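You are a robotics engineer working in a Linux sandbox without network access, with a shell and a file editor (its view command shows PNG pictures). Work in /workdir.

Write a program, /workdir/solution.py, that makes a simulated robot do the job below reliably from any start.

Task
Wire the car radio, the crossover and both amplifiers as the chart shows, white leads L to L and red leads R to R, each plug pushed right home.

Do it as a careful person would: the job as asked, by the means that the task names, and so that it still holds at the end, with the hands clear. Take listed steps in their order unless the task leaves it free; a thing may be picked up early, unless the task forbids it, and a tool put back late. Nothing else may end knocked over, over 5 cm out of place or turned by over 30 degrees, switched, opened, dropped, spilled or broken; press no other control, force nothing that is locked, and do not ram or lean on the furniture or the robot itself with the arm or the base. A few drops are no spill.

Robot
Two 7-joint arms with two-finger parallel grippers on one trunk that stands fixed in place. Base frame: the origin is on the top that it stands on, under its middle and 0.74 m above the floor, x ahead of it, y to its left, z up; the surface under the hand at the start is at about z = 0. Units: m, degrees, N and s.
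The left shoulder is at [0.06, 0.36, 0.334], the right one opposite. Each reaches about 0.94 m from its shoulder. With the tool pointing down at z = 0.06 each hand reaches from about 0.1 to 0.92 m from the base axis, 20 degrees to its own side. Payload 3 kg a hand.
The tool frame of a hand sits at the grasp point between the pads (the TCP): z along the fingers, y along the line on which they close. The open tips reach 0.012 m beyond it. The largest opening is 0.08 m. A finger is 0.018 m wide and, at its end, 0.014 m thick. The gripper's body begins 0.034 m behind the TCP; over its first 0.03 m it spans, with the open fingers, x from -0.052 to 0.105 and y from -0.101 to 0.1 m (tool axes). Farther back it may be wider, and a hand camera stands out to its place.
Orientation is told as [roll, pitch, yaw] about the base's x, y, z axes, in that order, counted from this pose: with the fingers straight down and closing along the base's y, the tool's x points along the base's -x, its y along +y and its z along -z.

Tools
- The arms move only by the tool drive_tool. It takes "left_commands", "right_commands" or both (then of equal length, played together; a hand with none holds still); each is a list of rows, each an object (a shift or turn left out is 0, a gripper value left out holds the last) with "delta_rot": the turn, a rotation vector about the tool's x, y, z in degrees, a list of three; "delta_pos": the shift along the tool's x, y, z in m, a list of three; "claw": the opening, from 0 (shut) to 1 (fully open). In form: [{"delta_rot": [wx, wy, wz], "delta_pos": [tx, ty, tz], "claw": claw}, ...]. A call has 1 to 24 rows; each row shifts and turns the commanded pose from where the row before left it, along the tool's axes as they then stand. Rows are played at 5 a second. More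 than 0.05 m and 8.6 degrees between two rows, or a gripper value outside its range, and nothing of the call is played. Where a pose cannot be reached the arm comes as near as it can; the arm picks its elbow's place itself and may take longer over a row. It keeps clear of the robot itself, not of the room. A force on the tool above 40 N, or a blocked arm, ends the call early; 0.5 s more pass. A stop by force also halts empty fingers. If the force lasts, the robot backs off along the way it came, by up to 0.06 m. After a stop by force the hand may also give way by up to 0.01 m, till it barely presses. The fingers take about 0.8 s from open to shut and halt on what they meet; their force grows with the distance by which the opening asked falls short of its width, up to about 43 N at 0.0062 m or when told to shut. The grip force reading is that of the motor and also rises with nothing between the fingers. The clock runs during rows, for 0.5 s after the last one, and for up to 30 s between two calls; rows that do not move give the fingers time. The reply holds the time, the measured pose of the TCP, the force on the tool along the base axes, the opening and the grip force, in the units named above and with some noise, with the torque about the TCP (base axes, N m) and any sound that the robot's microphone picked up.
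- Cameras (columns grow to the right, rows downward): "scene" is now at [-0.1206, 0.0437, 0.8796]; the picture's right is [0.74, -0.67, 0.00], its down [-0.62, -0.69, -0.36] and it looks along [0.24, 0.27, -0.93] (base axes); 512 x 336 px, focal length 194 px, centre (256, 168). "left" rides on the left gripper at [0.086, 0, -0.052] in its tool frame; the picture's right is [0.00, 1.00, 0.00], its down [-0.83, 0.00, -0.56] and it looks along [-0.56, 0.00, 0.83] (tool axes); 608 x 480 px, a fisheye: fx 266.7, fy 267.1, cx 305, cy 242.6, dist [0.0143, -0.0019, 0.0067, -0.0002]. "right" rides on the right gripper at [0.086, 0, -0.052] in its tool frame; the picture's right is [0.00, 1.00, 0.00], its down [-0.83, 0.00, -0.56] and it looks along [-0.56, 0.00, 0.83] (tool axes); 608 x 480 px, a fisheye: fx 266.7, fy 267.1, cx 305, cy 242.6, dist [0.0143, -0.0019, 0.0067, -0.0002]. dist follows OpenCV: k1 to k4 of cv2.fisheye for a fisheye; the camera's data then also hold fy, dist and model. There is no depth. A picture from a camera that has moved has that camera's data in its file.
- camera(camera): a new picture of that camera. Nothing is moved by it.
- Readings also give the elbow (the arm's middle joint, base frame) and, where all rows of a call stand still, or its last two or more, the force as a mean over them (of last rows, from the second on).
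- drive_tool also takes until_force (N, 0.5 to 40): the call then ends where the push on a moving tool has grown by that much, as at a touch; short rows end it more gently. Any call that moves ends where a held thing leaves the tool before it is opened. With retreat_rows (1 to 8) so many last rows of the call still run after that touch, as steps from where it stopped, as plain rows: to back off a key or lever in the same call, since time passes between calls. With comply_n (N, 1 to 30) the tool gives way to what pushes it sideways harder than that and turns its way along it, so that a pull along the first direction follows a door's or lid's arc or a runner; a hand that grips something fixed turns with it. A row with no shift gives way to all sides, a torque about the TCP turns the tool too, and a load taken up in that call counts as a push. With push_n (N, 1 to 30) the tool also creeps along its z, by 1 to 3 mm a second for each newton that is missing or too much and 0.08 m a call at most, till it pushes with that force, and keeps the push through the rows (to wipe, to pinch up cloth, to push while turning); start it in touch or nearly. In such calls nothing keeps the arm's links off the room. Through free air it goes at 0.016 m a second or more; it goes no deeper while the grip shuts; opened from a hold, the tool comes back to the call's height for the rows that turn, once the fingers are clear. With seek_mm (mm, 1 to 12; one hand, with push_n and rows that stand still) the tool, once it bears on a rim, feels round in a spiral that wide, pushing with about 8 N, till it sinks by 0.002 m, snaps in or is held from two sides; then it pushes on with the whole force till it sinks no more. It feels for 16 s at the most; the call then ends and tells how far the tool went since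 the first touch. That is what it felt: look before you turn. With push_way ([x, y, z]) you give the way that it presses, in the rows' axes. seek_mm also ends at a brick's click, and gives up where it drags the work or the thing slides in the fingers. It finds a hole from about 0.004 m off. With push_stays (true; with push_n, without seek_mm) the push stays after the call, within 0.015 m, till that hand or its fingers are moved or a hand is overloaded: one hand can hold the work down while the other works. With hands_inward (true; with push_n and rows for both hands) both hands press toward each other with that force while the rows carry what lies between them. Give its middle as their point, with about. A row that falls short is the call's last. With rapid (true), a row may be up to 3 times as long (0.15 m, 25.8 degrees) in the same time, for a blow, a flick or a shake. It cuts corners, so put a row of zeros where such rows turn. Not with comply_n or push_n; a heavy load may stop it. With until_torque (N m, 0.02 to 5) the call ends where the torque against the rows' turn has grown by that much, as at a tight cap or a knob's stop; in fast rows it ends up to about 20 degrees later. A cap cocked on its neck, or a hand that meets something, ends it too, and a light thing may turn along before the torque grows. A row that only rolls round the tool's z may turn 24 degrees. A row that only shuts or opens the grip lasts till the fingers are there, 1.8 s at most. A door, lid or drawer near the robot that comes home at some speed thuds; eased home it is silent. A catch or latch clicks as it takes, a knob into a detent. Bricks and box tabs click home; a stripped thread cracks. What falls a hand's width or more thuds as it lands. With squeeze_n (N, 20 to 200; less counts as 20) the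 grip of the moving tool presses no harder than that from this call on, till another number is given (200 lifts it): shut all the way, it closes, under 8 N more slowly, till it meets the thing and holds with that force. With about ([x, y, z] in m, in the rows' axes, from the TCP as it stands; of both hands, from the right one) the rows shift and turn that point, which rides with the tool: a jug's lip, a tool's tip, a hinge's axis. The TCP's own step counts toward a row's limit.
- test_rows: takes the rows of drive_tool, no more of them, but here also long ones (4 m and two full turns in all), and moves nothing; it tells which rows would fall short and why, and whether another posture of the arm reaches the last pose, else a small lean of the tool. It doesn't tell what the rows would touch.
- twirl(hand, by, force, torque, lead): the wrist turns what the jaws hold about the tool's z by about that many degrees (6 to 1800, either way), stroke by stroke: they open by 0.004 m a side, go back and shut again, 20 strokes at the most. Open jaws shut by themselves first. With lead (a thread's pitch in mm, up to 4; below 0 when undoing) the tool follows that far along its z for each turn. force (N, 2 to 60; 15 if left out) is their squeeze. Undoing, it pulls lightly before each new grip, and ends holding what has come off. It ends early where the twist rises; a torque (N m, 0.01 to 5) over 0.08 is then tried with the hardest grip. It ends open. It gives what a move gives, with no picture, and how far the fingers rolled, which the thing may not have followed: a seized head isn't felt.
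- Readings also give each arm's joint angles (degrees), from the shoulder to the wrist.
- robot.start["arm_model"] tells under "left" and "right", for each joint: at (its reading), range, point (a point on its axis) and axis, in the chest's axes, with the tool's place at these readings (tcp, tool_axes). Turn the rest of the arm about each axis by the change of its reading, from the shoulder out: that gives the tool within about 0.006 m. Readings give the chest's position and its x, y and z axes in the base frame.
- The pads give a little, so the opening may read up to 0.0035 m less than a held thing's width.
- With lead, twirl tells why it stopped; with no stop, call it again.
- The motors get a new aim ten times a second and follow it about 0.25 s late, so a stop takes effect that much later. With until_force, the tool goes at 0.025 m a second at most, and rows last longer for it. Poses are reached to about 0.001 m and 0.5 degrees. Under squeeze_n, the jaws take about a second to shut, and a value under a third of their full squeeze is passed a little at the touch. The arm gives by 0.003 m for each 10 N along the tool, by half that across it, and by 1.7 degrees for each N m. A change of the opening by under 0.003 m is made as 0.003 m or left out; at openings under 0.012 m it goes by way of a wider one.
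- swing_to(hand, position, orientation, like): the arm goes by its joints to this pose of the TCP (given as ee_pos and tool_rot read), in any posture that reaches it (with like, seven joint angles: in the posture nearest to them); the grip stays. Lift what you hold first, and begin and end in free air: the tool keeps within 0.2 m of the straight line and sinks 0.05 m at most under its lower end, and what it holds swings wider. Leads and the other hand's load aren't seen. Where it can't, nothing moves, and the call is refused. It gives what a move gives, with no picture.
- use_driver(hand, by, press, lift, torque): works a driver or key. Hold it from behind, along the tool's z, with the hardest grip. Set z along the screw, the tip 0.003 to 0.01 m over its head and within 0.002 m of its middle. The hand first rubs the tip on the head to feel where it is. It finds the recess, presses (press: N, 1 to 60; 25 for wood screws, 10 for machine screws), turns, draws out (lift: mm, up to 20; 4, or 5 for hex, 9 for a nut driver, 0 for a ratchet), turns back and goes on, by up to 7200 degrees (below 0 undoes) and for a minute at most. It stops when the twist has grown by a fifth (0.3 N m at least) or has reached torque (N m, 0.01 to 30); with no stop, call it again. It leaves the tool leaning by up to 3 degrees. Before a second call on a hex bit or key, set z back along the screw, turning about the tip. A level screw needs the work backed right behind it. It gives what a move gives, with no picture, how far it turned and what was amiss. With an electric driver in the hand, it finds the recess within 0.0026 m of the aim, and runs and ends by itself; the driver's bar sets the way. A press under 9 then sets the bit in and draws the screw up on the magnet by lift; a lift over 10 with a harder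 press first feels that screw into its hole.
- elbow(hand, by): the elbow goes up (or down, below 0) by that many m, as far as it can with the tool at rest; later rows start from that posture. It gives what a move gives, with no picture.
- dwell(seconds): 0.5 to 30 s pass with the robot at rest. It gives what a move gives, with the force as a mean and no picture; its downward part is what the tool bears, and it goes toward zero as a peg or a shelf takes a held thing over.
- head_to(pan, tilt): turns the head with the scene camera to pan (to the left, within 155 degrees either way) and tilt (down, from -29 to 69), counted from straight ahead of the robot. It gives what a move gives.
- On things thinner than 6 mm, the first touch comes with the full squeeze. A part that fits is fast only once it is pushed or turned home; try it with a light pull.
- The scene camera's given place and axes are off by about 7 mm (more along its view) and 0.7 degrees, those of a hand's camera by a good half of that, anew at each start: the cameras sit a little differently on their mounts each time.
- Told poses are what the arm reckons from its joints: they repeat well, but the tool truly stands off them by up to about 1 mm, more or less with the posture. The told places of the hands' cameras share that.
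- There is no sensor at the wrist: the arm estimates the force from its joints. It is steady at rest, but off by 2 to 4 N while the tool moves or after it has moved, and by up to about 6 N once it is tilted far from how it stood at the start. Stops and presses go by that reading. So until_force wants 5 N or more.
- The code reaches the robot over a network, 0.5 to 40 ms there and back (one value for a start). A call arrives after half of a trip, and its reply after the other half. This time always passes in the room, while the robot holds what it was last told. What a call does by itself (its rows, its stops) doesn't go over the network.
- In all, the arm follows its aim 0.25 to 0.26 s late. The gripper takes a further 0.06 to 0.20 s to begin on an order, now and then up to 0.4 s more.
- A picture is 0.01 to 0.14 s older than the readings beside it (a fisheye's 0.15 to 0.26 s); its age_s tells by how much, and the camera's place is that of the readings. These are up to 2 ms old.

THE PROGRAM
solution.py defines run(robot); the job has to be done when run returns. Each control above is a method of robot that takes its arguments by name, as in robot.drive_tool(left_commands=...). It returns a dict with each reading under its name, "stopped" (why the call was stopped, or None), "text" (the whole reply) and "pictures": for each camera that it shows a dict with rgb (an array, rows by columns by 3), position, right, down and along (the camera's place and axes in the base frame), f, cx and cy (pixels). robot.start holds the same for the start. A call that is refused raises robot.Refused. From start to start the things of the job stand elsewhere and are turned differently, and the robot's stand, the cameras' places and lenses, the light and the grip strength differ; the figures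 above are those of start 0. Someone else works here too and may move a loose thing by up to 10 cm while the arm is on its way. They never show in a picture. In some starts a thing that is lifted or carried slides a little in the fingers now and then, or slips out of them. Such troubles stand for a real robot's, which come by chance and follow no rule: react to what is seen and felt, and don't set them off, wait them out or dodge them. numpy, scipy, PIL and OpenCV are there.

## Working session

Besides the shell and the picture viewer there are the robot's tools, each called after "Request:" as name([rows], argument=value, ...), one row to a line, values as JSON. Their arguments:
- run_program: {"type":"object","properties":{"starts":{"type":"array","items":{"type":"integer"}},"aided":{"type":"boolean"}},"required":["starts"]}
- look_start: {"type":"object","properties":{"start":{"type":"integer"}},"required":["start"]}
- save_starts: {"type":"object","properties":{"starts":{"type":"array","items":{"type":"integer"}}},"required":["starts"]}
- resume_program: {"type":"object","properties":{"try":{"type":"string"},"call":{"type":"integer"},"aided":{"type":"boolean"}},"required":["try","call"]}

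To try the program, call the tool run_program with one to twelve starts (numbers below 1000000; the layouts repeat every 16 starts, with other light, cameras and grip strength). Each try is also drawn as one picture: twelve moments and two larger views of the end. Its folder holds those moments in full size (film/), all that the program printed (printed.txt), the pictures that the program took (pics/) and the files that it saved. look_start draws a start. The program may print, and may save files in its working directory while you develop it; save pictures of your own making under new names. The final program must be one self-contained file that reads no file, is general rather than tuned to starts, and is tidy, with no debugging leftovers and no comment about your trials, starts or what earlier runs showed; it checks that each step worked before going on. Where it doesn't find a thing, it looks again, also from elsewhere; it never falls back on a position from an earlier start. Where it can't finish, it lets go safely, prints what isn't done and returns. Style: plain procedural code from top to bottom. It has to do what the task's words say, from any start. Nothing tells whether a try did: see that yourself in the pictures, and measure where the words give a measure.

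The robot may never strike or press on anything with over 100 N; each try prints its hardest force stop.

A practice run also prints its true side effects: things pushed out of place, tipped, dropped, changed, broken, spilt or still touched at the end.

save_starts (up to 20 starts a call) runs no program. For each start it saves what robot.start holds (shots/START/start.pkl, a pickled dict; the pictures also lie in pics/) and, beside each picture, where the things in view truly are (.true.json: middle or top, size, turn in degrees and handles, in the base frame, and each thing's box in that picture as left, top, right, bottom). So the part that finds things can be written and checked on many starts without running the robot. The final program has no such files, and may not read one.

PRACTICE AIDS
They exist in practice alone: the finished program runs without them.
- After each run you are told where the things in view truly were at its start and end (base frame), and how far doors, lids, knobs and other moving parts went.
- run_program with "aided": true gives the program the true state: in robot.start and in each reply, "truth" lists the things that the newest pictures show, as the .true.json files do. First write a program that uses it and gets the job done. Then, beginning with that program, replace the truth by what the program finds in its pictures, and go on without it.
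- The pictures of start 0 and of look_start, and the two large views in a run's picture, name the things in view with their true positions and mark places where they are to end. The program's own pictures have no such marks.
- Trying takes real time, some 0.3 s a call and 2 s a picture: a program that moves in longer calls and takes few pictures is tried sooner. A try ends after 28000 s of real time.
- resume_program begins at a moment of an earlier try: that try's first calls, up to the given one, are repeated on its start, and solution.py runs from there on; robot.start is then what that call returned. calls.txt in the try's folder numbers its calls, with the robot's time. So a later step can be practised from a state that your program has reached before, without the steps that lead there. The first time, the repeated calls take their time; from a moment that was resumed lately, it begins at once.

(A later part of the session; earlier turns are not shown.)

```bash
cd /workdir && cat src/70_planning.py
```

```text
# ---------------------------------------------------------------- what is in the way

def outline_of(lead):
    """The lead's traced lines, each from the tip of a plug on along the cord."""
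    return [np.vstack([patch(end["spot"][None], (25, 0), (0,))[0], end["cord"][:, :3]]) for end in lead["ends"] if end]


def drawn(views, lines, width):
    """A map with these lines on it."""
    image = np.zeros(views[0]["clutter"].shape, np.uint8)
    cells = [np.round((line[:, :2] - views[0]["corner"]) * 1000).astype(np.int32)[:, ::-1].copy() for line in lines]
    return cv2.polylines(image, cells, False, 1, width)


def distance_map(taken):
    return np.minimum(cv2.distanceTransform(1 - taken, cv2.DIST_L2, 3) / 1000.0, 1.0)


def is_anchored(lead):
    return any(end and end["socket"] for end in lead["ends"])


def map_obstacles(views, leads):
    """Give each lead maps of what a finger could come down on, and of how far away the other leads are."""
    lines = [line for lead in leads for line in outline_of(lead)]
    lifted = [line[k:k + 2] for line in lines for k in range(len(line) - 1) if line[k, 2] > RAISED - 0.003]
    clutter = np.maximum(ramp(level_map(views, "clutter", 0.007), 0.45, 0.8), drawn(views, lifted, 4)).astype(np.float32)
    for lead in leads:
        others = [other for other in leads if other is not lead]
        lead.update({"corner": views[0]["corner"], "clutter": clutter})
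        for name, group in (("to others", others), ("to anchored", filter(is_anchored, others))):
            lead[name] = distance_map(drawn(views, [line for other in group for line in outline_of(other)], 1))
        unexplained = (clutter > 0.6) & (drawn(views, outline_of(lead), 19) == 0)
        lead["room"] = np.minimum(lead["to others"], distance_map(unexplained.astype(np.uint8)))


def around(lead, name, points):
    return read_map(lead[name], lead["corner"], points)


def gap_to_standing(points):
    """How far each of these points lies, seen from above, from the nearest plug that stands in a socket."""
    gaps = np.ones(points.shape[:-1])
    for socket in S["plugged"]:
        offset = points - socket_place(socket)[0]
        gaps = np.minimum(gaps, np.hypot(np.minimum(offset[..., 0] + 0.032, 0.0), offset[..., 1]) - PLUG_RADIUS)
    return gaps


def hand_outline(opening):
    """Points on the fingers and on the underside of the hand, in the tool's axes."""
    fingers = [(x, side * (opening / 2 + thick), z) for x in (-0.009, 0.009) for side in (-1, 1)
               for thick, z in ((0.014, 0.012), (0.020, -0.018), (0.024, -0.034))]
    body = [(side * x, y, z) for side in (-1, 1) for x, z in ((0.022, -0.034), (0.031, -0.044))
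            for y in np.linspace(-0.101, 0.101, 15)]
    return np.array(fingers + body + [(x, y, -0.045) for x in (0.06, 0.105) for y in (-0.03, 0.03)])


def hand_clearance(poses, opening):
    """How far the hand stays from the units, the arms' bases and the head's post at each pose."""
    points = poses[:, None, :3] + hand_outline(opening) @ np.swapaxes(axes_of(poses), 1, 2)
    gaps = [np.linalg.norm(points[..., :2] - centre, axis=-1) - radius
            for centre, radius in ((HEAD_POST, 0.078), (SHOULDER["left"], 0.10), (SHOULDER["right"], 0.10))]
    for unit, (x, y, _) in S["units"].items():
        _, width, height = UNITS[unit]["size"]
        gaps.append(np.max([x - 0.002 - points[..., 0], np.abs(points[..., 1] - y) - width / 2 - 0.01,
                            points[..., 2] - height], axis=0))
    return np.min(gaps, axis=(0, 2))


def reach_margin(hand, poses):
    """How far inside the arm's comfortable reach each pose lies, judged by the wrist's place and turn."""
    along, flange = axes_of(poses)[..., 2], flange_of(poses)
    from_shoulder = flange - [*SHOULDER[hand], SHOULDER_HEIGHT]
    outward = from_shoulder * [1.0, 1.0, 0.0]
    outward -= (outward * along).sum(axis=1, keepdims=True) * along
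    wrist = from_shoulder - 0.088 * outward / np.linalg.norm(outward, axis=1, keepdims=True)
    return np.min([0.708 - np.linalg.norm(wrist, axis=1), np.linalg.norm(wrist[:, :2], axis=1) - 0.205,
                   np.linalg.norm(flange[:, :2] - SHOULDER[OTHER[hand]], axis=1) - 0.188,
                   (155.0 - np.abs(poses[:, 5] - wrist_middle(hand, poses))) / 500.0,
                   S["units"]["crossover"][1] + 0.44 - poses[:, 1]], axis=0)


# ---------------------------------------------------------------- choosing a grip

def grip_poses(kind, spot, styles):
    """The poses that grip at this spot, with the fingers just off the table at the least, and how far below the TCP they hold.

    A style is the shift along the plug or cord, the turn from its heading, the pitch and the roll.
    """
    shift, turn, pitch, roll = styles.T
    poses = np.column_stack([spot[:2] + shift[:, None] * unit_vector(spot[3]), np.zeros(len(styles)), roll, pitch, spot[3] + turn])
    downward = -axes_of(poses)[:, 2]
    poses[:, 2] = np.maximum(np.abs(downward) @ [0.009, OPENING[kind] / 2 + 0.014, 0.012] + 0.0005, spot[2] + 0.005)
    below = (poses[:, 2] - spot[2]) / downward[:, 2]
    poses[:, :2] -= below[:, None] * axes_of(poses)[:, :2, 2]
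    return poses, below


def grounded(kind, spot):
    """The spot, set on the table unless it is plainly above it."""
    return np.array([*spot[:2], spot[2] - 0.002 if spot[2] > RAISED else RADIUS[kind], spot[3]])


def grip_styles(kind):
    """The styles of grip that are tried, and what speaks against each."""
    if kind == "plug":
        choices = ((0.0, -0.004), (0, 10, -10, 20, -20), (0, -9, 12, 24), (0, 2.5, -2.5, 5, -5, 8, -8))
    else:
        choices = ((0.0,), (0, 15, -15, 30, -30), (0, -9, 12, 24), (0,))
    styles = np.array(list(itertools.product(*choices)), float)
    costs = np.abs(styles) @ [40.0, 0.02, 0.04, 0.08]
    return np.vstack([styles, styles * [1, 1, -1, 1] + [0, 180, 0, 0]]), np.concatenate([costs, costs + 0.15])


def grips_at(lead, kind, spot):
    """The best grips on a plug or a cord at this spot: for each hand and each way round, an upright and a leaning one."""
    spot = grounded(kind, spot)
    styles, costs = grip_styles(kind)
    poses, below = grip_poses(kind, spot, styles)
    middles = poses[:, [0, 1, 2, 5]]
    aside = np.arange(1.0, 500 * OPENING[kind] + 16.0, 2.0)
    under_fingers = patch(middles, np.arange(-10.0, 11.0, 2.0), np.concatenate([aside, -aside]))
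    foreign = np.abs((under_fingers[..., :2] - spot[:2]) @ unit_vector(spot[3] + 90.0)) > RADIUS[kind] + 0.0045
    clutter = 4.0 * (around(lead, "clutter", under_fingers) * foreign).sum(axis=1)
    widest = 500 * OPENING[kind] + 21.0
    usable = ((clutter < 45) & (hand_clearance(poses, OPENING[kind]) > 0.0005) & ((below < 0.0105) | (kind == "cord"))
              & (gap_to_standing(patch(middles, (-9, 0, 9), np.linspace(-widest, widest, 9))).min(axis=1) > 0.001))
    lifted = patch(spot[None], range(-30, 27, 4) if kind == "plug" else range(-16, 17, 4), (0,))
    usable &= gap_to_standing(lifted).min() > 0.004
    costs = (costs + 0.03 * clutter + 0.6 * ramp(around(lead, "to others", lifted).min(), 0.012, 0.005)
             + 3.0 * ramp(around(lead, "to anchored", lifted).min(), 0.014, 0.006) + 0.8 * (spot[2] > PLUG_RADIUS))
    reverse, upright = styles[:, 1] > 90, (np.abs(styles[:, 2]) < 15) & (kind == "plug")
    grips = []
    for hand in HANDS:
        poses[:, 5] = wrist_middle(hand, poses) + wrap(poses[:, 5] - wrist_middle(hand, poses))
        margin = reach_margin(hand, poses)
        totals = costs + ramp(margin, 0.03, 0.0) * 0.3
        for failed_hand, pose, weight in S["failures"]:
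            alike = (np.linalg.norm(poses[:, :2] - pose[:2], axis=1) < 0.015) & (failed_hand in (hand, None))
            totals = totals + alike * weight * (1.0 + (np.abs(wrap(poses[:, 3:] - pose[3:])).max(axis=1) < 8))
        for group in (upright & reverse, upright & ~reverse, ~upright & reverse, ~upright & ~reverse):
            allowed = np.flatnonzero(usable & group & (margin > 0) & (totals < 8.0))
            if len(allowed):
                best = allowed[totals[allowed].argmin()]
                grips.append({"hand": hand, "kind": kind, "spot": spot, "style": styles[best], "cost": totals[best],
                              "pose": poses[best].copy(), "upright": upright[best], "reverse": reverse[best]})
    return grips


# ---------------------------------------------------------------- choosing what to do next

def socket_pose(hand, socket, hold, gap):
    """The pose that holds the plug in line with the socket, with its tip this far from the mouth.

    The hold tells where the plug lies in the tool's axes, whether it points backward, and the pitch at which it is level.
    """
    mouth, yaw = socket_place(socket)
    pose = make_pose(hand, mouth, yaw + 180.0 * hold["reverse"], hold["pitch"])
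    pose[:3] -= (BODY_TO_TIP + gap) * np.array([*unit_vector(yaw), 0.0]) + axes_of(pose) @ hold["place"]
    return pose


def home_pose(hand, socket, reverse, pitch=0.0):
    """The pose at which a plug in a plain grip is home in the socket, or None if the hand cannot get there."""
    hold = {"place": np.array([0.0, 0.0, 0.0065]), "reverse": reverse, "pitch": pitch}
    pose = socket_pose(hand, socket, hold, BODY_TO_MOUTH - BODY_TO_TIP)
    return pose if min(reach_margin(hand, pose[None])[0], hand_clearance(pose[None], OPENING["plug"])[0]) > 0.002 else None


def finished_loop(socket):
    """The line along which a lead will lie once it joins this socket to its partner."""
    first, second = socket_place(socket)[0], socket_place(partner_of(socket))[0]
    angles = np.linspace(0.0, np.pi, 60)[:, None]
    depth = 0.29 - 0.375 * np.linalg.norm(second - first)
    return (first + second) / 2 + np.cos(angles) * (first - second) / 2 - np.sin(angles) * [depth, 0.0, 0.0]


def cover(line, spots):
    """How badly a cord along this line would cover plugs at these spots: from 0 to 2."""
    distances = np.linalg.norm(spots[:, None, :2] - line[:, :2], axis=-1).min(axis=1)
    return ramp(distances, 0.05, 0.02) * (1.0 + ramp(front_line() - spots[:, 0], 0.13, 0.07))


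def turns_for(lead, sockets):
    """How far to turn each end on the way to its socket, so that no loop is left in the cord."""
    turns = [wrap(-end["spot"][3]) if end else 0.0 for end in lead["ends"]]
    if lead["cost"] < LOST_CORD:
        first, second = lead["ends"]
        headings = np.concatenate([[first["spot"][3] + 180.0], first["cord"][:, 3], [second["spot"][3]]])
        wanted = 180.0 * np.sign(socket_place(sockets[0])[0][1] - socket_place(sockets[1])[0][1])
        spare = 360.0 * np.round((wrap(np.diff(headings)).sum() - turns[0] + turns[1] - wanted) / 360.0)
        if second["socket"] or (not first["socket"] and abs(turns[0] + spare) < abs(turns[1] - spare)):
            turns[0] += spare
        else:
            turns[1] -= spare
    return turns


def plugging_plans(job):
    """The ways to take the job's plug straight to its socket."""
    plans = []
    for grip in job["end"]["grips"] if job["end"] else ():
        hand, pose = grip["hand"], grip["pose"]
        goal = home_pose(hand, job["socket"], grip["reverse"], pose[4]) if grip["upright"] else None
        if goal is not None:
            cost = (grip["cost"] + 3.0 * (abs(goal[5] - pose[5] - job["turn"]) > 180) + 0.5 * abs(goal[1] - SHOULDER[hand][1])
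                    + 0.5 * S["misses"].count((hand, job["socket"])))
            plans.append({"job": job, "grip": grip, "goal": goal - [0.02, 0, 0, 0, 0, 0], "cost": cost, "plugs in": True})
    return plans


def detour(leads, lead, sockets):
    """How much farther the free leads of a colour must be carried in all if this one goes to these sockets."""
    def y_of(places):
        return np.mean([place[1] for place in places])

    free = [other for other in leads if other["colour"] == lead["colour"] and not is_anchored(other) and any(other["ends"])]
    links = [link for link in CHART if not any((pair, lead["colour"]) in S["plugged"] for pair in link)]
    totals = {True: [], False: []}
    for order in itertools.permutations(links):
        total = sum((y_of([end["spot"] for end in other["ends"] if end]) - y_of([socket_place((pair, "red"))[0] for pair in link])) ** 2
                    for other, link in zip(free, order))
        totals[any(other is lead and sockets[0][0] in link for other, link in zip(free, order))].append(total)
    return min(totals[True], default=0.0) - min(totals[True] + totals[False])


def courses(leads):
    """The ways to wire one more lead, the best first. Each has a job for every end that is not yet in its socket."""
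    found = []
    for lead, link, way in itertools.product(leads, CHART, (1, -1)):
        ends, sockets = lead["ends"], [(pair, lead["colour"]) for pair in link[::way]]
        jobs = [{"lead": lead, "end": end, "other": other, "socket": socket, "turn": turn}
                for end, other, socket, turn in zip(ends, ends[::-1], sockets, turns_for(lead, sockets)) if socket not in S["plugged"]]
        if not (jobs and any(ends) and all((end and end["socket"]) == (socket if socket in S["plugged"] else None)
                                           for end, socket in zip(ends, sockets))):
            continue
        for job in jobs:
            job["plans"] = plugging_plans(job)
            job["effort"] = min([plan["cost"] for plan in job["plans"]] + [4.0])
        strangers = [(other, end) for other in leads if other is not lead for end in other["ends"] if end and not end["socket"]]
        covered = [(cover(finished_loop(sockets[0]), end["spot"][None])[0], other, end) for other, end in strangers]
        cost = sum(0.4 * job["effort"] + 0.008 * abs(job["turn"]) for job in jobs) + 0.01 * lead["cost"]
        if not is_anchored(lead):
            cost += 10.0 + 1.5 * sum(harm for harm, _, _ in covered) + 20.0 * detour(leads, lead, sockets)
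        found.append({"lead": lead, "jobs": jobs, "cost": cost, "covered": covered})
    return sorted(found, key=lambda course: course["cost"])


def spot_badness(job, spots, turns, keep_off):
    """How far each spot is from one where the job's plug is easily taken and turned to its socket; 0 at best."""
    reach = np.full(len(spots), -1.0)
    for hand, reverse in itertools.product(HANDS, (False, True)):
        goal = home_pose(hand, job["socket"], reverse)
        if goal is not None:
            poses = np.column_stack([spots[:, :2], np.tile([0.0125, 0.0, 0.0], (len(spots), 1)), goal[5] - turns])
            reach = np.maximum(reach, reach_margin(hand, poses))
    corners = patch(spots, (-30, 30), (-100, -50, 0, 50, 100))[..., :2]
    robot = np.min([np.linalg.norm(corners - centre, axis=-1).min(axis=1) for centre in (HEAD_POST, *SHOULDER.values())], axis=0)
    room = around(job["lead"], "room", patch(spots, (-24, -12, 0, 12, 22), (-14, 0, 14))).min(axis=1)
    far = np.linalg.norm(spots[:, :2] - socket_place(partner_of(job["socket"]))[0][:2], axis=1)
    badness = (np.maximum(0.03 - reach, 0.0) / 0.04 + np.maximum(0.125 - robot, 0.0) / 0.03 + 1.5 * ramp(room, 0.025, 0.0)
               + np.maximum(corners[..., 0].max(axis=1) + 0.012 - front_line(), 0.0) / 0.06 + 1.5 * ramp(spots[:, 0], front_line() - 0.07, front_line())
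               + 0.5 * ramp(far, 0.32, 0.42) + 0.002 * np.abs(turns))
    return badness + sum(cover(line, spots) for line in keep_off)


def trailing(spot, slack, start, goals):
    """Where a plug ends that trails on this length of cord while the hand goes from the start to each of the goals."""
    spots = np.tile(spot, (len(goals), 1))
    for share in np.linspace(0.1, 1.0, 10):
        offset = spots[:, :2] - (start[:2] + share * (goals[:, :2] - start[:2]))
        pull = np.maximum(np.linalg.norm(offset, axis=1) - slack, 0.0)
        spots[:, :2] -= pull[:, None] * unit_vector(heading_of(offset))
        spots[:, 3] += wrap(heading_of(offset) - spots[:, 3]) * (1.0 - np.exp(-pull / 0.03))
    return spots


def best_shift(job, fellow, grip, spot, keep_off):
    """Where to take this grip so that the plug at this spot comes to lie well: a list of one plan, or of none."""
    hand, pose, behind = grip["hand"], grip["pose"], grip["behind"]
    rigid = behind < 0.06
    moves = np.array(list(itertools.product(np.arange(0.13, 0.355, 0.02) - pose[0], np.arange(-0.30, 0.31, 0.02),
                                            range(-120, 121, 30) if rigid else (0,))))
    goals = np.column_stack([pose[:2] + moves[:, :2], np.tile([0.021, 0.0, pose[4]], (len(moves), 1)), pose[5] + moves[:, 2]])
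    usable = (reach_margin(hand, goals) > 0.005) & (hand_clearance(goals, OPENING["plug"]) > 0.004)
    if job["other"] and job["other"]["socket"]:
        usable &= np.linalg.norm(goals[:, :2] - job["other"]["cord"][0, :2], axis=1) < CORD_LENGTH - behind - 0.06
    moves, goals = moves[usable], goals[usable]
    if len(goals) == 0:
        return []
    arm = spot[:2] - pose[:2]
    if rigid:
        spots = np.column_stack([goals[:, :2] + np.linalg.norm(arm) * unit_vector(heading_of(arm) + moves[:, 2]),
                                 np.full(len(goals), PLUG_RADIUS), spot[3] + moves[:, 2]])
    else:
        spots = trailing(spot, max(behind - 0.015, np.linalg.norm(arm)), pose, goals)
    turned = spots[:, 3] - spot[3]
    costs = (spot_badness(job, spots, job["turn"] - turned, keep_off) + 2.0 * np.linalg.norm(moves[:, :2], axis=1)
             + 0.002 * np.abs(moves[:, 2]) + 0.3 * ramp(around(job["lead"], "room", goals[:, None, :2])[:, 0], 0.025, 0.0)
             + 9.0 * (np.linalg.norm(spots[:, :2] - spot[:2], axis=1) + np.abs(turned) / 2000 < 0.025))
    if job["other"] and not job["other"]["socket"]:
        before = job["other"]["spot"]
        after = trailing(before, CORD_LENGTH - behind, pose, goals)
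        costs += 1.5 * ramp(np.linalg.norm(after[:, :2] - spots[:, :2], axis=1), 0.055, 0.03)
        if fellow:
            both = np.vstack([before, after])
            badness = spot_badness(fellow, both, fellow["turn"] - both[:, 3] + before[3], keep_off)
            costs += 0.7 * (badness[1:] - badness[0])
    best = costs.argmin()
    return [{"job": job, "grip": grip, "goal": goals[best], "cost": 1.0 + grip["cost"] + costs[best], "plugs in": False,
             "expect": spots[best]}]


def shifting_plans(course, job, keep_off=()):
    """The ways to draw the job's end of a lead into the open, by its plug or by its cord."""
    if job["end"]:
        spot, cord = job["end"]["spot"], job["end"]["cord"] + [0.0, 0.0, 0.0, 180.0]
        grips = [dict(grip, behind=0.0) for grip in job["end"]["grips"]]
    else:
        cord = job["other"]["cord"][::-1]
        spot, grips = cord[0], []
    for k in range(3, min(len(cord), 70), 2):
        behind = 0.023 + k * CORD_STEP
        grips += [dict(grip, cost=grip["cost"] + 0.3 + 5.0 * behind, behind=behind) for grip in grips_at(job["lead"], "cord", cord[k])]
    fellow = next((other for other in course["jobs"] if other is not job), None)
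    chosen = []
    for grip in sorted(grips, key=lambda grip: grip["cost"]):
        if not any((other["hand"], other["reverse"]) == (grip["hand"], grip["reverse"])
                   and abs(other["behind"] - grip["behind"]) < 0.035 for other in chosen):
            chosen.append(grip)
    return [plan for grip in chosen[:14] for plan in best_shift(job, fellow, grip, spot, keep_off)]


def plans_for(course, all_courses):
    """What could be done next on this course, the best first."""
    jobs, plans = course["jobs"], []
    for job in jobs:
        rest = [other for other in jobs if other is not job and other["end"]]
        for plan in job["plans"]:
            line = np.linspace(socket_place(job["socket"])[0], socket_place(job["socket"])[0] - [0.11, 0.0, 0.0], 12)
            after = sum(cover(line, other["end"]["spot"][None])[0] + 2.0 * max(other["effort"] - 1.5, 0.0)
                        + ramp(np.linalg.norm(other["end"]["spot"][:2] - line[0, :2]), 0.34, 0.44) for other in rest)
            plans.append(dict(plan, cost=plan["cost"] + after))
    if min([plan["cost"] for plan in plans], default=9.0) > 1.8:
        for job in jobs:
            if job["effort"] > 1.5 or all(other["effort"] <= 1.5 for other in jobs):
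                plans += shifting_plans(course, job)
    return sorted(plans, key=lambda plan: plan["cost"])
```

```bash
cd /workdir && cat src/80_acting.py; cat dev/watch.py dev/debug.py dev/off.py dev/u6.py dev/build.sh
```

```text
# ---------------------------------------------------------------- handling

def holds(hand, kind):
    return HELD_WIDTH[kind][0] < reading(hand, "width") < HELD_WIDTH[kind][1]


def let_go(hand, kind="plug"):
    """Open the fingers a little and lift them straight off."""
    drive(hand, [{"claw": OPENING[kind] / 0.08}])
    move(hand, [raised(pose_of(hand), HOVER_HEIGHT)], step=0.025)


def note_failure(grip, weight, either_hand=True):
    S["failures"].append((None if either_hand else grip["hand"], grip["pose"], weight))


def first_in_reach(plans):
    """The best of the plans that the robot says it can follow, with the other hand out of its way."""
    for plan in plans[:6]:
        grip, goal = plan["grip"], plan["goal"]
        hand, pose = grip["hand"], grip["pose"]
        make_room(hand, [pose[1], goal[1]])
        poses = route(hand, pose_of(hand), raised(pose, HOVER_HEIGHT)) + [pose]
        poses += route(hand, raised(pose, CARRY_HEIGHT), raised(goal, CARRY_HEIGHT)) + [goal]
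        if in_reach(hand, poses):
            return plan
        log("not in reach", hand, pose.round(3), goal.round(3))
        note_failure(grip, 0.7, either_hand=False)
    return None


def spot_from_close(view, grip, colour):
    """The spot to grip as the hovering hand sees it, or None if the thing is no longer there."""
    spot = grip["spot"]
    if grip["kind"] == "plug":
        near = [plug for plug in find_plugs(view) if plug["colour"] == colour and plug["score"] > 0.5
                and np.linalg.norm(plug["spot"][:2] - spot[:2]) < 0.014 and abs(wrap(plug["spot"][2] - spot[2])) < 25]
        return near[0]["spot"] if near else None
    offsets = np.array(list(itertools.product(np.arange(-0.014, 0.0141, 0.0005), range(-15, 16, 5))))
    spots = np.column_stack([spot[:2] + offsets[:, :1] * unit_vector(spot[2] + 90.0), spot[2] + offsets[:, 1]])
    along = np.arange(-12, 13, 3)
    scores = (look_up(view, colour, patch(spots, along, (-1.5, 0, 1.5))).mean(axis=1)
              - 0.5 * look_up(view, colour, patch(spots, along, (-4.5, 4.5))).mean(axis=1) - 15.0 * np.abs(offsets[:, 0]))
    return spots[scores.argmax()] if scores.max() > 0.4 else None


def take(grip, colour):
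    """Look again from close by and grip; the hold that this gives, or None."""
    hand, kind, style = grip["hand"], grip["kind"], grip["style"][None]
    if not move(hand, route(hand, pose_of(hand), raised(grip["pose"], HOVER_HEIGHT)), opening=OPENING[kind]):
        log("hover not reached", S["reply"]["stopped"], pose_of(hand).round(3))
        note_failure(grip, 1.0, either_hand=False)
        return None
    view = table_view(photograph(hand), grip["spot"][:2] - 0.07, (0.14, 0.14))
    spot = spot_from_close(view, grip, colour)
    if spot is None or finger_clutter(view, kind, spot[None], style)[0] > 45:
        log("not as planned", spot, None if spot is None else finger_clutter(view, kind, spot[None], style)[0])
        note_failure(grip, 0.7)
        return None
    pose = grip_poses(kind, spot[None], style)[0][0]
    pose = make_pose(hand, pose[:3], *pose[:2:-1])
    move(hand, [raised(pose, pose[2] + 0.018)], step=0.025)
    move(hand, [pose], step=0.006, until_force=10)
    here = pose_of(hand)
    if here[2] < pose[2] + (0.003 if kind == "plug" else 0.0015):
        drive(hand, [{"claw": 0.0}], squeeze_n=200 if kind == "plug" else 20)
        if holds(hand, kind):
            offset = axes_of(here).T @ ([*spot[:2], PLUG_RADIUS] - here[:3])
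            log("took", kind, "moved by", ((spot - grip["spot"]) * [1000, 1000, 1]).round(1), "miss", (here - pose).round(4), reading(hand, "width"))
            return np.array([-offset[0], offset[2], here[4]])
    log("no grip", (here - pose).round(4), reading(hand, "width"), S["reply"]["stopped"])
    note_failure(grip, 0.8)
    let_go(hand, kind)
    return None


def carry(hand, kind, goal):
    """Bring what the hand holds over the other leads and down to the goal; True if it is still held there."""
    lifted = raised(pose_of(hand), CARRY_HEIGHT)
    poses = [lifted] + route(hand, lifted, raised(goal, CARRY_HEIGHT)) + [goal]
    arrived = move(hand, poses, step=0.03)
    if not arrived:
        log("carry ended", S["reply"]["stopped"], pose_of(hand).round(3), reading(hand, "width"))
    return arrived and holds(hand, kind)


def shift_lead(plan):
    hand, kind = plan["grip"]["hand"], plan["grip"]["kind"]
    if take(plan["grip"], plan["job"]["lead"]["colour"]) is not None:
        carry(hand, kind, plan["goal"])
        let_go(hand, kind)
        note_failure(plan["grip"], 0.3)


def lay_down(hand):
    """Put a plug that is held in front of a socket back on the table."""
    if holds(hand, "plug"):
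        here = pose_of(hand)
        inward = 0.12 * np.sign(S["units"]["crossover"][1] * 0.5 - here[1])
        carry(hand, "plug", raised(in_the_open(hand, here + [-0.07, inward, 0, 0, 0, 0]), 0.022))
    let_go(hand)


def push_home(hand, socket, hold):
    """Set the pin on the socket and push; True if the plug snapped in."""
    for step in (0.01, 0.002):
        move(hand, [socket_pose(hand, socket, hold, 0.002)], step=step)
    way = (axes_of(pose_of(hand)).T @ [*unit_vector(socket_place(socket)[1]), 0.0]).round(4).tolist()
    home = socket_pose(hand, socket, hold, BODY_TO_MOUTH - BODY_TO_TIP)
    drive(hand, [{}, {}, {}], push_n=15, push_way=way, seek_mm=6)
    log("push", S["reply"].get("heard"), ((pose_of(hand) - home)[:3] * 1000).round(1), reading(hand, "force"), (S["reply"]["stopped"] or "")[:110])
    return "snap" in str(S["reply"].get("heard"))


def plug_in(plan):
    hand, socket = plan["grip"]["hand"], plan["socket"]
    hold = take(plan["grip"], socket[1])
    if hold is None:
        return
    photograph(hand)
    if carry(hand, "plug", socket_pose(hand, socket, hold, 0.022)):
        note(photograph(hand), hold, socket)
        if push_home(hand, socket, hold):
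            S["plugged"].append(socket)
            let_go(hand)
            return
        move(hand, [socket_pose(hand, socket, hold, 0.022)], step=0.01)
    S["misses"].append((hand, socket))
    lay_down(hand)


def run(robot):
    S.update(robot=robot, reply=robot.start, mount={hand: np.zeros(6) for hand in HANDS}, units={}, plugged=[],
             failures=[], misses=[])
    S["pairs seen"] = []
    if not (find_units() and measure_sockets()):
        print("Not done: the units and their sockets were not found.")
        return
    for _ in range(30):
        views = survey()
        leads = trace_leads(views)
        S["pairs seen"] = [np.array([end["spot"][:2] for end in lead["ends"]]) for lead in leads
                           if lead["margin"] > 20 and all(end and "spot" in end for end in lead["ends"])]
        jobs = open_jobs(leads)
        plan = first_in_reach(plugging_plans(views, jobs)) or first_in_reach(shifting_plans(views, jobs))
        show(views, leads, plan)
        if plan is None:
            break
        plug_in(plan) if "socket" in plan else shift_lead(plan)
    for hand in HANDS:
        go_aloft(hand, lookout(hand, station(hand)))
    print(len(S["plugged"]), "plugs are in")

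import pickle, re, time
np.set_printoptions(suppress=True, linewidth=200)
def log(*a):
    with open("log.txt", "a") as f: print("   ", *a, file=f)
class Watched:
    def __init__(self, robot):
        self.robot, self.start, self.Refused, self.press, self.calls = robot, robot.start, robot.Refused, 0, 0
    def __getattr__(self, name):
        def call(**kw):
            try:
                r = getattr(self.robot, name)(**kw)
            except self.Refused as e:
                log("  !", name, "refused", str(e)[:150]); raise
            self.calls += 1
            m = re.search(r"trunk or arm so far: (\d+)", r["text"])
            tag = "  ! call %d t=%s %s" % (self.calls, r.get("clock"), name)
            if m and int(m.group(1)) > self.press:
                self.press = int(m.group(1)); log(tag, "ARM PRESS", self.press, r.get("left_ee_pos"), r.get("right_ee_pos"), r.get("left_joint angles"), r.get("right_joint angles"))
            if r.get("heard") and "snap" not in str(r["heard"]): log(tag, "heard", r["heard"])
            if r.get("stopped") and "as much as was asked" not in r["stopped"]: log(tag, r["stopped"][:130])
            for line in r["text"].split("\n"):
                if "out of reach" in line or "fall short" in line: log(tag, line[:190])
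            return r
        return call
real_run = run
def run(robot):
    real_run(Watched(robot))


import pickle, time
np.set_printoptions(suppress=True, linewidth=200)
DBG = {"round": 0, "notes": [], "states": []}
def log(*a):
    with open("log.txt", "a") as f: print("   ", *a, file=f)
def note(picture, hold, socket):
    DBG["notes"].append((picture, hold, socket, dict(S["units"]), DBG["round"])); pickle.dump(DBG["notes"], open("notes.pkl", "wb"))
def name(end):
    return "none" if end is None else end["socket"][0] if "socket" in end else "(%.3f %.3f %d)" % (*end["spot"][:2], wrap(end["spot"][2]))
def show(views, leads, plan):
    DBG["round"] += 1
    DBG["states"].append({k: (list(v) if isinstance(v, list) else dict(v)) for k, v in S.items() if k not in ("robot", "reply")} | {"pictures": [v["picture"] for v in views]})
    pickle.dump(DBG["states"][-1], open("state%02d.pkl" % DBG["round"], "wb"))
    corner = views[0]["corner"]; grid = level_grid(corner, (400, 1140), 0.001, 0.006)
    nearest = np.argmin([np.abs(grid[..., 1] - v["picture"]["position"][1]) for v in views], axis=0)
    im = np.choose(nearest[..., None], [sample(v["picture"], grid) for v in views])
    im = (255 * (np.clip(im, 0, 255) / 255) ** 0.7).astype(np.uint8).copy()
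    px = lambda q: np.ascontiguousarray(np.round((np.asarray(q)[..., :2] - corner) * 1000).astype(np.int32)[..., ::-1])
    for k, lead in enumerate(leads):
        col = [(0, 0, 255), (0, 200, 255), (255, 0, 255)][k % 3]
        for end in lead["ends"]:
            if end and "spot" in end: cv2.circle(im, tuple(px(end["spot"] + [*(0.03 * unit_vector(end["spot"][2])), 0]).tolist()), 3, col, -1)
        for end in lead["ends"][:1] if lead["cost"] < LOST_CORD else lead["ends"]:
            if end and "cord" in end:
                for q in px(end["cord"][::2]): cv2.circle(im, tuple(q.tolist()), 1, col, -1)
    text = "%d t=%d in=%d" % (DBG["round"], S["reply"]["clock"], len(S["plugged"]))
    if plan:
        g = plan["grip"]; spot = g["pose"][None, [0, 1, 5]]
        cv2.polylines(im, [px(patch(spot, (-9, 9), (-25, 25))[0][[0, 1, 3, 2]])], True, (0, 255, 0), 1)
        cv2.arrowedLine(im, tuple(px(g["pose"]).tolist()), tuple(px(plan["goal"]).tolist()), (255, 255, 0), 1, tipLength=0.05)
        text += " %s %s %s %s cost %.1f -> %s" % (g["hand"], g["kind"], g["pose"][[0, 1, 5]].round(3), g["style"], plan["cost"], plan.get("socket") or plan["goal"][[0, 1, 5]].round(2))
    cv2.putText(im, text, (5, 18), 0, 0.6, (255, 255, 0), 1)
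    cv2.imwrite("round%02d.png" % DBG["round"], im[..., ::-1])
    with open("log.txt", "a") as f:
        print(text, "|", " ".join("%s%d/%d" % (l["colour"][0], l["cost"], l["margin"]) for l in leads), file=f)
import sys,glob,json,pickle,time,os
import numpy as np, cv2
os.chdir('/workdir')
for f in sorted(glob.glob('src/*.py')): exec(compile(open(f).read(),f,'exec'))
def raw(png):
    p=json.load(open(png[:-4]+'.json')); p['rgb']=cv2.imread(png)[...,::-1].copy(); return p
def pic(png): return prepared(raw(png),png[:-4].split('_')[-1])
def save(f,rgb): cv2.imwrite(f,np.ascontiguousarray(np.clip(rgb,0,255).astype(np.uint8)[...,::-1]))
def gam(im,g=0.6): return (255*(np.clip(im,0,255)/255.)**g).astype(np.uint8)
def reset(): S.clear(); S.update(mount={c:np.zeros(6) for c in ('left','right','scene')},units={},plugged={})
def tile(ims,cols):
    h=max(i.shape[0] for i in ims); w=max(i.shape[1] for i in ims); M=np.zeros(((len(ims)+cols-1)//cols*h,cols*w,3),np.uint8)
    for k,i in enumerate(ims): M[k//cols*h:k//cols*h+i.shape[0],k%cols*w:k%cols*w+i.shape[1]]=i
    return M
DATA=sorted(glob.glob('runs/009_*')+glob.glob('runs/010_*'),key=lambda d:int(d.split('start')[1]))
CAL=pickle.load(open('tmp/cal.pkl','rb'))
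def load(D):
    reset(); S['units'].update(CAL[D][0]); S['mount'].update(CAL[D][1])
    return [pic(f) for f in sorted(f for f in glob.glob(D+'/pics/*.png') if '/000' not in f)]
def state(f):
    st=pickle.load(open(f,'rb')); reset(); P=st.pop('pictures'); S.update(st); S.setdefault('failures',[]); S.setdefault('misses',[]); return P
def mosaic(P,rows=420,z=0.006):
    middle=S['units']['crossover'][1]
    grid=level_grid((0.03,middle-0.62),(rows,1140),0.001,z)
    nearest=np.argmin([np.linalg.norm(grid-p['position'],axis=-1) for p in P],axis=0)
    return gam(np.choose(nearest[...,None],[sample(p,grid) for p in P]),0.7).copy()
exec(open('dev/u4.py').read().split("if __name__")[0])
def scene(P):
    middle=S['units']['crossover'][1]; S.setdefault('pairs seen',[])
    views=[table_view(p,(0.03,middle-0.62),(0.4,1.14)) for p in P]
    leads=trace_leads(views); map_obstacles(views,leads)
    for lead in leads:
        for end in lead['ends']:
            if end and not end['socket']: end['grips']=grips_at(lead,'plug',end['spot'])
    return views,leads
if __name__=='__main__':
  ims=[]
  for f in sys.argv[1:]:
    if f.endswith('pkl'): P=state(f)
    else: P=[p for p in load(f) if p['position'][2]>0.2][-3:]; S.update(plugged=[],failures=[],misses=[])
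    views,leads=scene(P); t=time.time(); im=mosaic(P); corner=views[0]['corner']
    px = lambda q: np.ascontiguousarray(np.round((np.asarray(q)[..., :2] - corner) * 1000).astype(np.int32)[..., ::-1])
    out=[]; left=list(leads); n=0
    while True:
        C=courses(left)
        if not C: break
        c=C[0]; n+=1; t1=time.time(); pl=plans_for(c,C); 
        harm=sum(h for h,_,_ in c['covered'])
        out.append('%s%s h%.1f e%s'%(c['lead']['colour'][0],c['jobs'][0]['socket'][0],harm,'/'.join('%.1f'%j['effort'] for j in c['jobs']))+(' none' if not pl else '' if pl[0]['plugs in'] else ' S%.1f'%pl[0]['cost']))
        cv2.polylines(im,[px(finished_loop(c['jobs'][0]['socket']))],False,(120,120,120),1)
        for j in c['jobs']:
            if j['end']: cv2.putText(im,'%d'%n,tuple(px(j['end']['spot'][:2]+0.04*unit_vector(j['end']['spot'][3])).tolist()),0,0.7,(0,255,255),2)
        if pl:
            p=pl[0]; g=p['grip']; cv2.polylines(im,[px(patch(g['pose'][None,[0,1,2,5]],(-9,9),(-25,25))[0][[0,1,3,2]])],True,(0,255,0) if g['hand']=='left' else (255,128,0),2)
            if not p['plugs in']:
                cv2.arrowedLine(im,tuple(px(g['pose']).tolist()),tuple(px(p['goal']).tolist()),(255,255,0),2,tipLength=0.08)
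                cv2.arrowedLine(im,*[tuple(q.tolist()) for q in px(patch(p['expect'][None],(-20,25),(0,))[0])],(0,0,255),3,tipLength=0.3)
        S['plugged']+=[j['socket'] for j in c['jobs']]; left=[l for l in left if l is not c['lead']]
        keep=list(S['plugged']); S['plugged']=[]; map_obstacles(views,left) if left else 0
        for lead in left:
            for end in lead['ends']:
                if end and not end['socket']: end['grips']=grips_at(lead,'plug',end['spot'])
        S['plugged']=keep
    print(f[5:17],'%.0fs'%(time.time()-t),' | '.join(out)); cv2.putText(im,f[5:17],(5,30),0,1,(255,255,0),2)
    ims.append(cv2.resize(im,None,fx=0.7,fy=0.7,interpolation=cv2.INTER_AREA))
  save('tmp/a.png',tile(ims,2))
#!/bin/bash
cd /workdir; cat src/*.py "$@" > solution.py; python3 -m py_compile solution.py
```

```bash
cd /workdir; cat dev/u4.py; cat dev/rounds.py; time python3 dev/u6.py runs/019_*/state01.pkl
```

```text
exec(open('dev/off.py').read())
def draw(im,leads,corner):
    px = lambda q: np.ascontiguousarray(np.round((np.asarray(q)[..., :2] - corner) * 1000).astype(np.int32)[..., ::-1])
    for k,lead in enumerate(leads):
        for end in lead['ends']:
            if end: 
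                cv2.circle(im,tuple(px(end['spot'][:2]+0.03*unit_vector(end['spot'][3])).tolist()),3,[(0,0,255),(0,200,255),(255,0,255)][k%3],-1)
        for end in lead['ends'][:1] if lead['cost']<LOST_CORD else lead['ends']:
            if end:
                for q in end['cord'][::2]:
                    h=min(q[2]/0.05,1); cv2.circle(im,tuple(px(q).tolist()),1+(q[2]>0.012),(int(255*h),int(255*h),int(255*(1-h))),-1)
if __name__=='__main__':
  ims=[]
  for f in sys.argv[1:]:
    P=state(f); S['pairs seen']=[]; middle=S['units']['crossover'][1]; t=time.time()
    views=[table_view(p,(0.03,middle-0.62),(0.4,1.14)) for p in P]
    gaps={s:seat_gap(views,s) for l in CHART for s in itertools.product(l,COLOURS)}
    S['plugged']=[s for s in gaps if gaps[s] is not None]
    leads=trace_leads(views)
    print(f[5:],'%.1fs'%(time.time()-t),' '.join('%s%d/%d'%(l['colour'][0],l['cost'],l['margin']) for l in leads),'| z',*['%d/%.1f'%(1000*e['spot'][2],joint_score(views,l['colour'],e['spot'][None])[0]) for l in leads for e in l['ends'] if e and not e['socket']],'|',*['%s%s:%.1f'%(s[0],s[1][0],1000*g) for s,g in gaps.items() if g is not None])
    im=mosaic(P); draw(im,leads,views[0]['corner']); cv2.putText(im,f[5:],(5,30),0,1,(255,255,0),2)
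    ims.append(cv2.resize(im,None,fx=0.7,fy=0.7,interpolation=cv2.INTER_AREA))
  save('tmp/a.png',tile(ims,2))
import sys,cv2,numpy as np
# rounds.py dir y0 y1 scale cols rounds...
D,y0,y1,sc,cols=sys.argv[1],int(sys.argv[2]),int(sys.argv[3]),float(sys.argv[4]),int(sys.argv[5])
ims=[]
for r in sys.argv[6:]:
    im=cv2.imread(f'{D}/round{int(r):02d}.png')[:,y0:y1].copy()
    if y0>0: im[:24]=im[24:48]; cv2.putText(im,r,(5,20),0,0.7,(0,255,255),2)
    ims.append(cv2.resize(im,None,fx=sc,fy=sc,interpolation=cv2.INTER_AREA if sc<1 else cv2.INTER_CUBIC))
h,w=ims[0].shape[:2]; M=np.zeros(((len(ims)+cols-1)//cols*h,cols*w,3),np.uint8)
for k,i in enumerate(ims): M[k//cols*h:k//cols*h+h,k%cols*w:k%cols*w+w]=i
cv2.imwrite('tmp/a.png',M)
019_start10/ 4s whigh h1.2 e0.3/0.3 | rhigh h0.0 e0.8/4.0 S2.4 | win h1.4 e0.4/1.7 | rin h0.0 e2.1/4.0 S2.5 | wbass h2.6 e0.4/0.6 | rlow h0.0 e2.4/1.8 S2.0
019_start12/ 3s rtreble h0.0 e0.3/0.5 | whigh h0.2 e4.0/1.1 S1.9 | rlow h2.0 e0.9/4.0 S2.7 | wlow h0.0 e0.5/4.0 | rin h2.0 e0.5/4.0 S2.1 | win h0.0 e4.0/4.0 S3.5
019_start15/ 3s rtreble h0.0 e0.4/0.5 | wtreble h0.0 e0.2/0.2 | win h0.0 e4.0/4.0 S2.5 | rradio h0.0 e1.2/4.0 S1.4 | rlow h2.6 e0.5/0.8 | wlow h0.0 e4.0/4.0 S3.2
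019_start2/s 1s rlow h1.6 e0.2/0.2 | rtreble h0.8 e0.5/0.4 | wtreble h0.0 e0.4/0.5 | wlow h0.0 e0.9/0.3 | rin h1.5 e0.4/0.3 | win h0.0 e0.9/1.3
019_start5/s 2s rhigh h0.0 e0.4/0.8 | win h0.0 e0.4/0.5 | rradio h0.0 e0.5/0.4 | whigh h0.0 e0.8/0.4 | wbass h0.7 e0.6/4.0 S3.9 | rlow h0.0 e1.0/4.0 S4.1
019_start6/s 2s rhigh h0.0 e0.2/0.3 | wlow h0.0 e0.5/0.5 | wtreble h0.0 e0.6/4.0 S2.8 | rbass h0.0 e1.0/1.0 | rradio h1.9 e0.5/0.4 | win h0.0 e0.4/0.5
019_start7/s 3s rbass h0.0 e0.3/0.1 | wtreble h0.0 e0.5/4.0 S4.7 | rhigh h0.0 e0.8/4.0 S3.5 | wlow h0.0 e4.0/0.5 S1.6 | rradio h2.1 e4.0/0.9 S3.2 | win h0.0 e4.0/4.0 S2.6
019_start8/s 2s wlow h0.5 e0.4/0.1 | rhigh h1.7 e0.5/0.8 | whigh h1.1 e1.1/0.3 | rlow h0.0 e0.6/4.0 S4.0 | win h0.9 e4.0/4.0 S3.1 | rin h0.0 e1.2/4.0 S3.9
real	0m59.122s
user	1m0.692s
sys	0m2.215s
```

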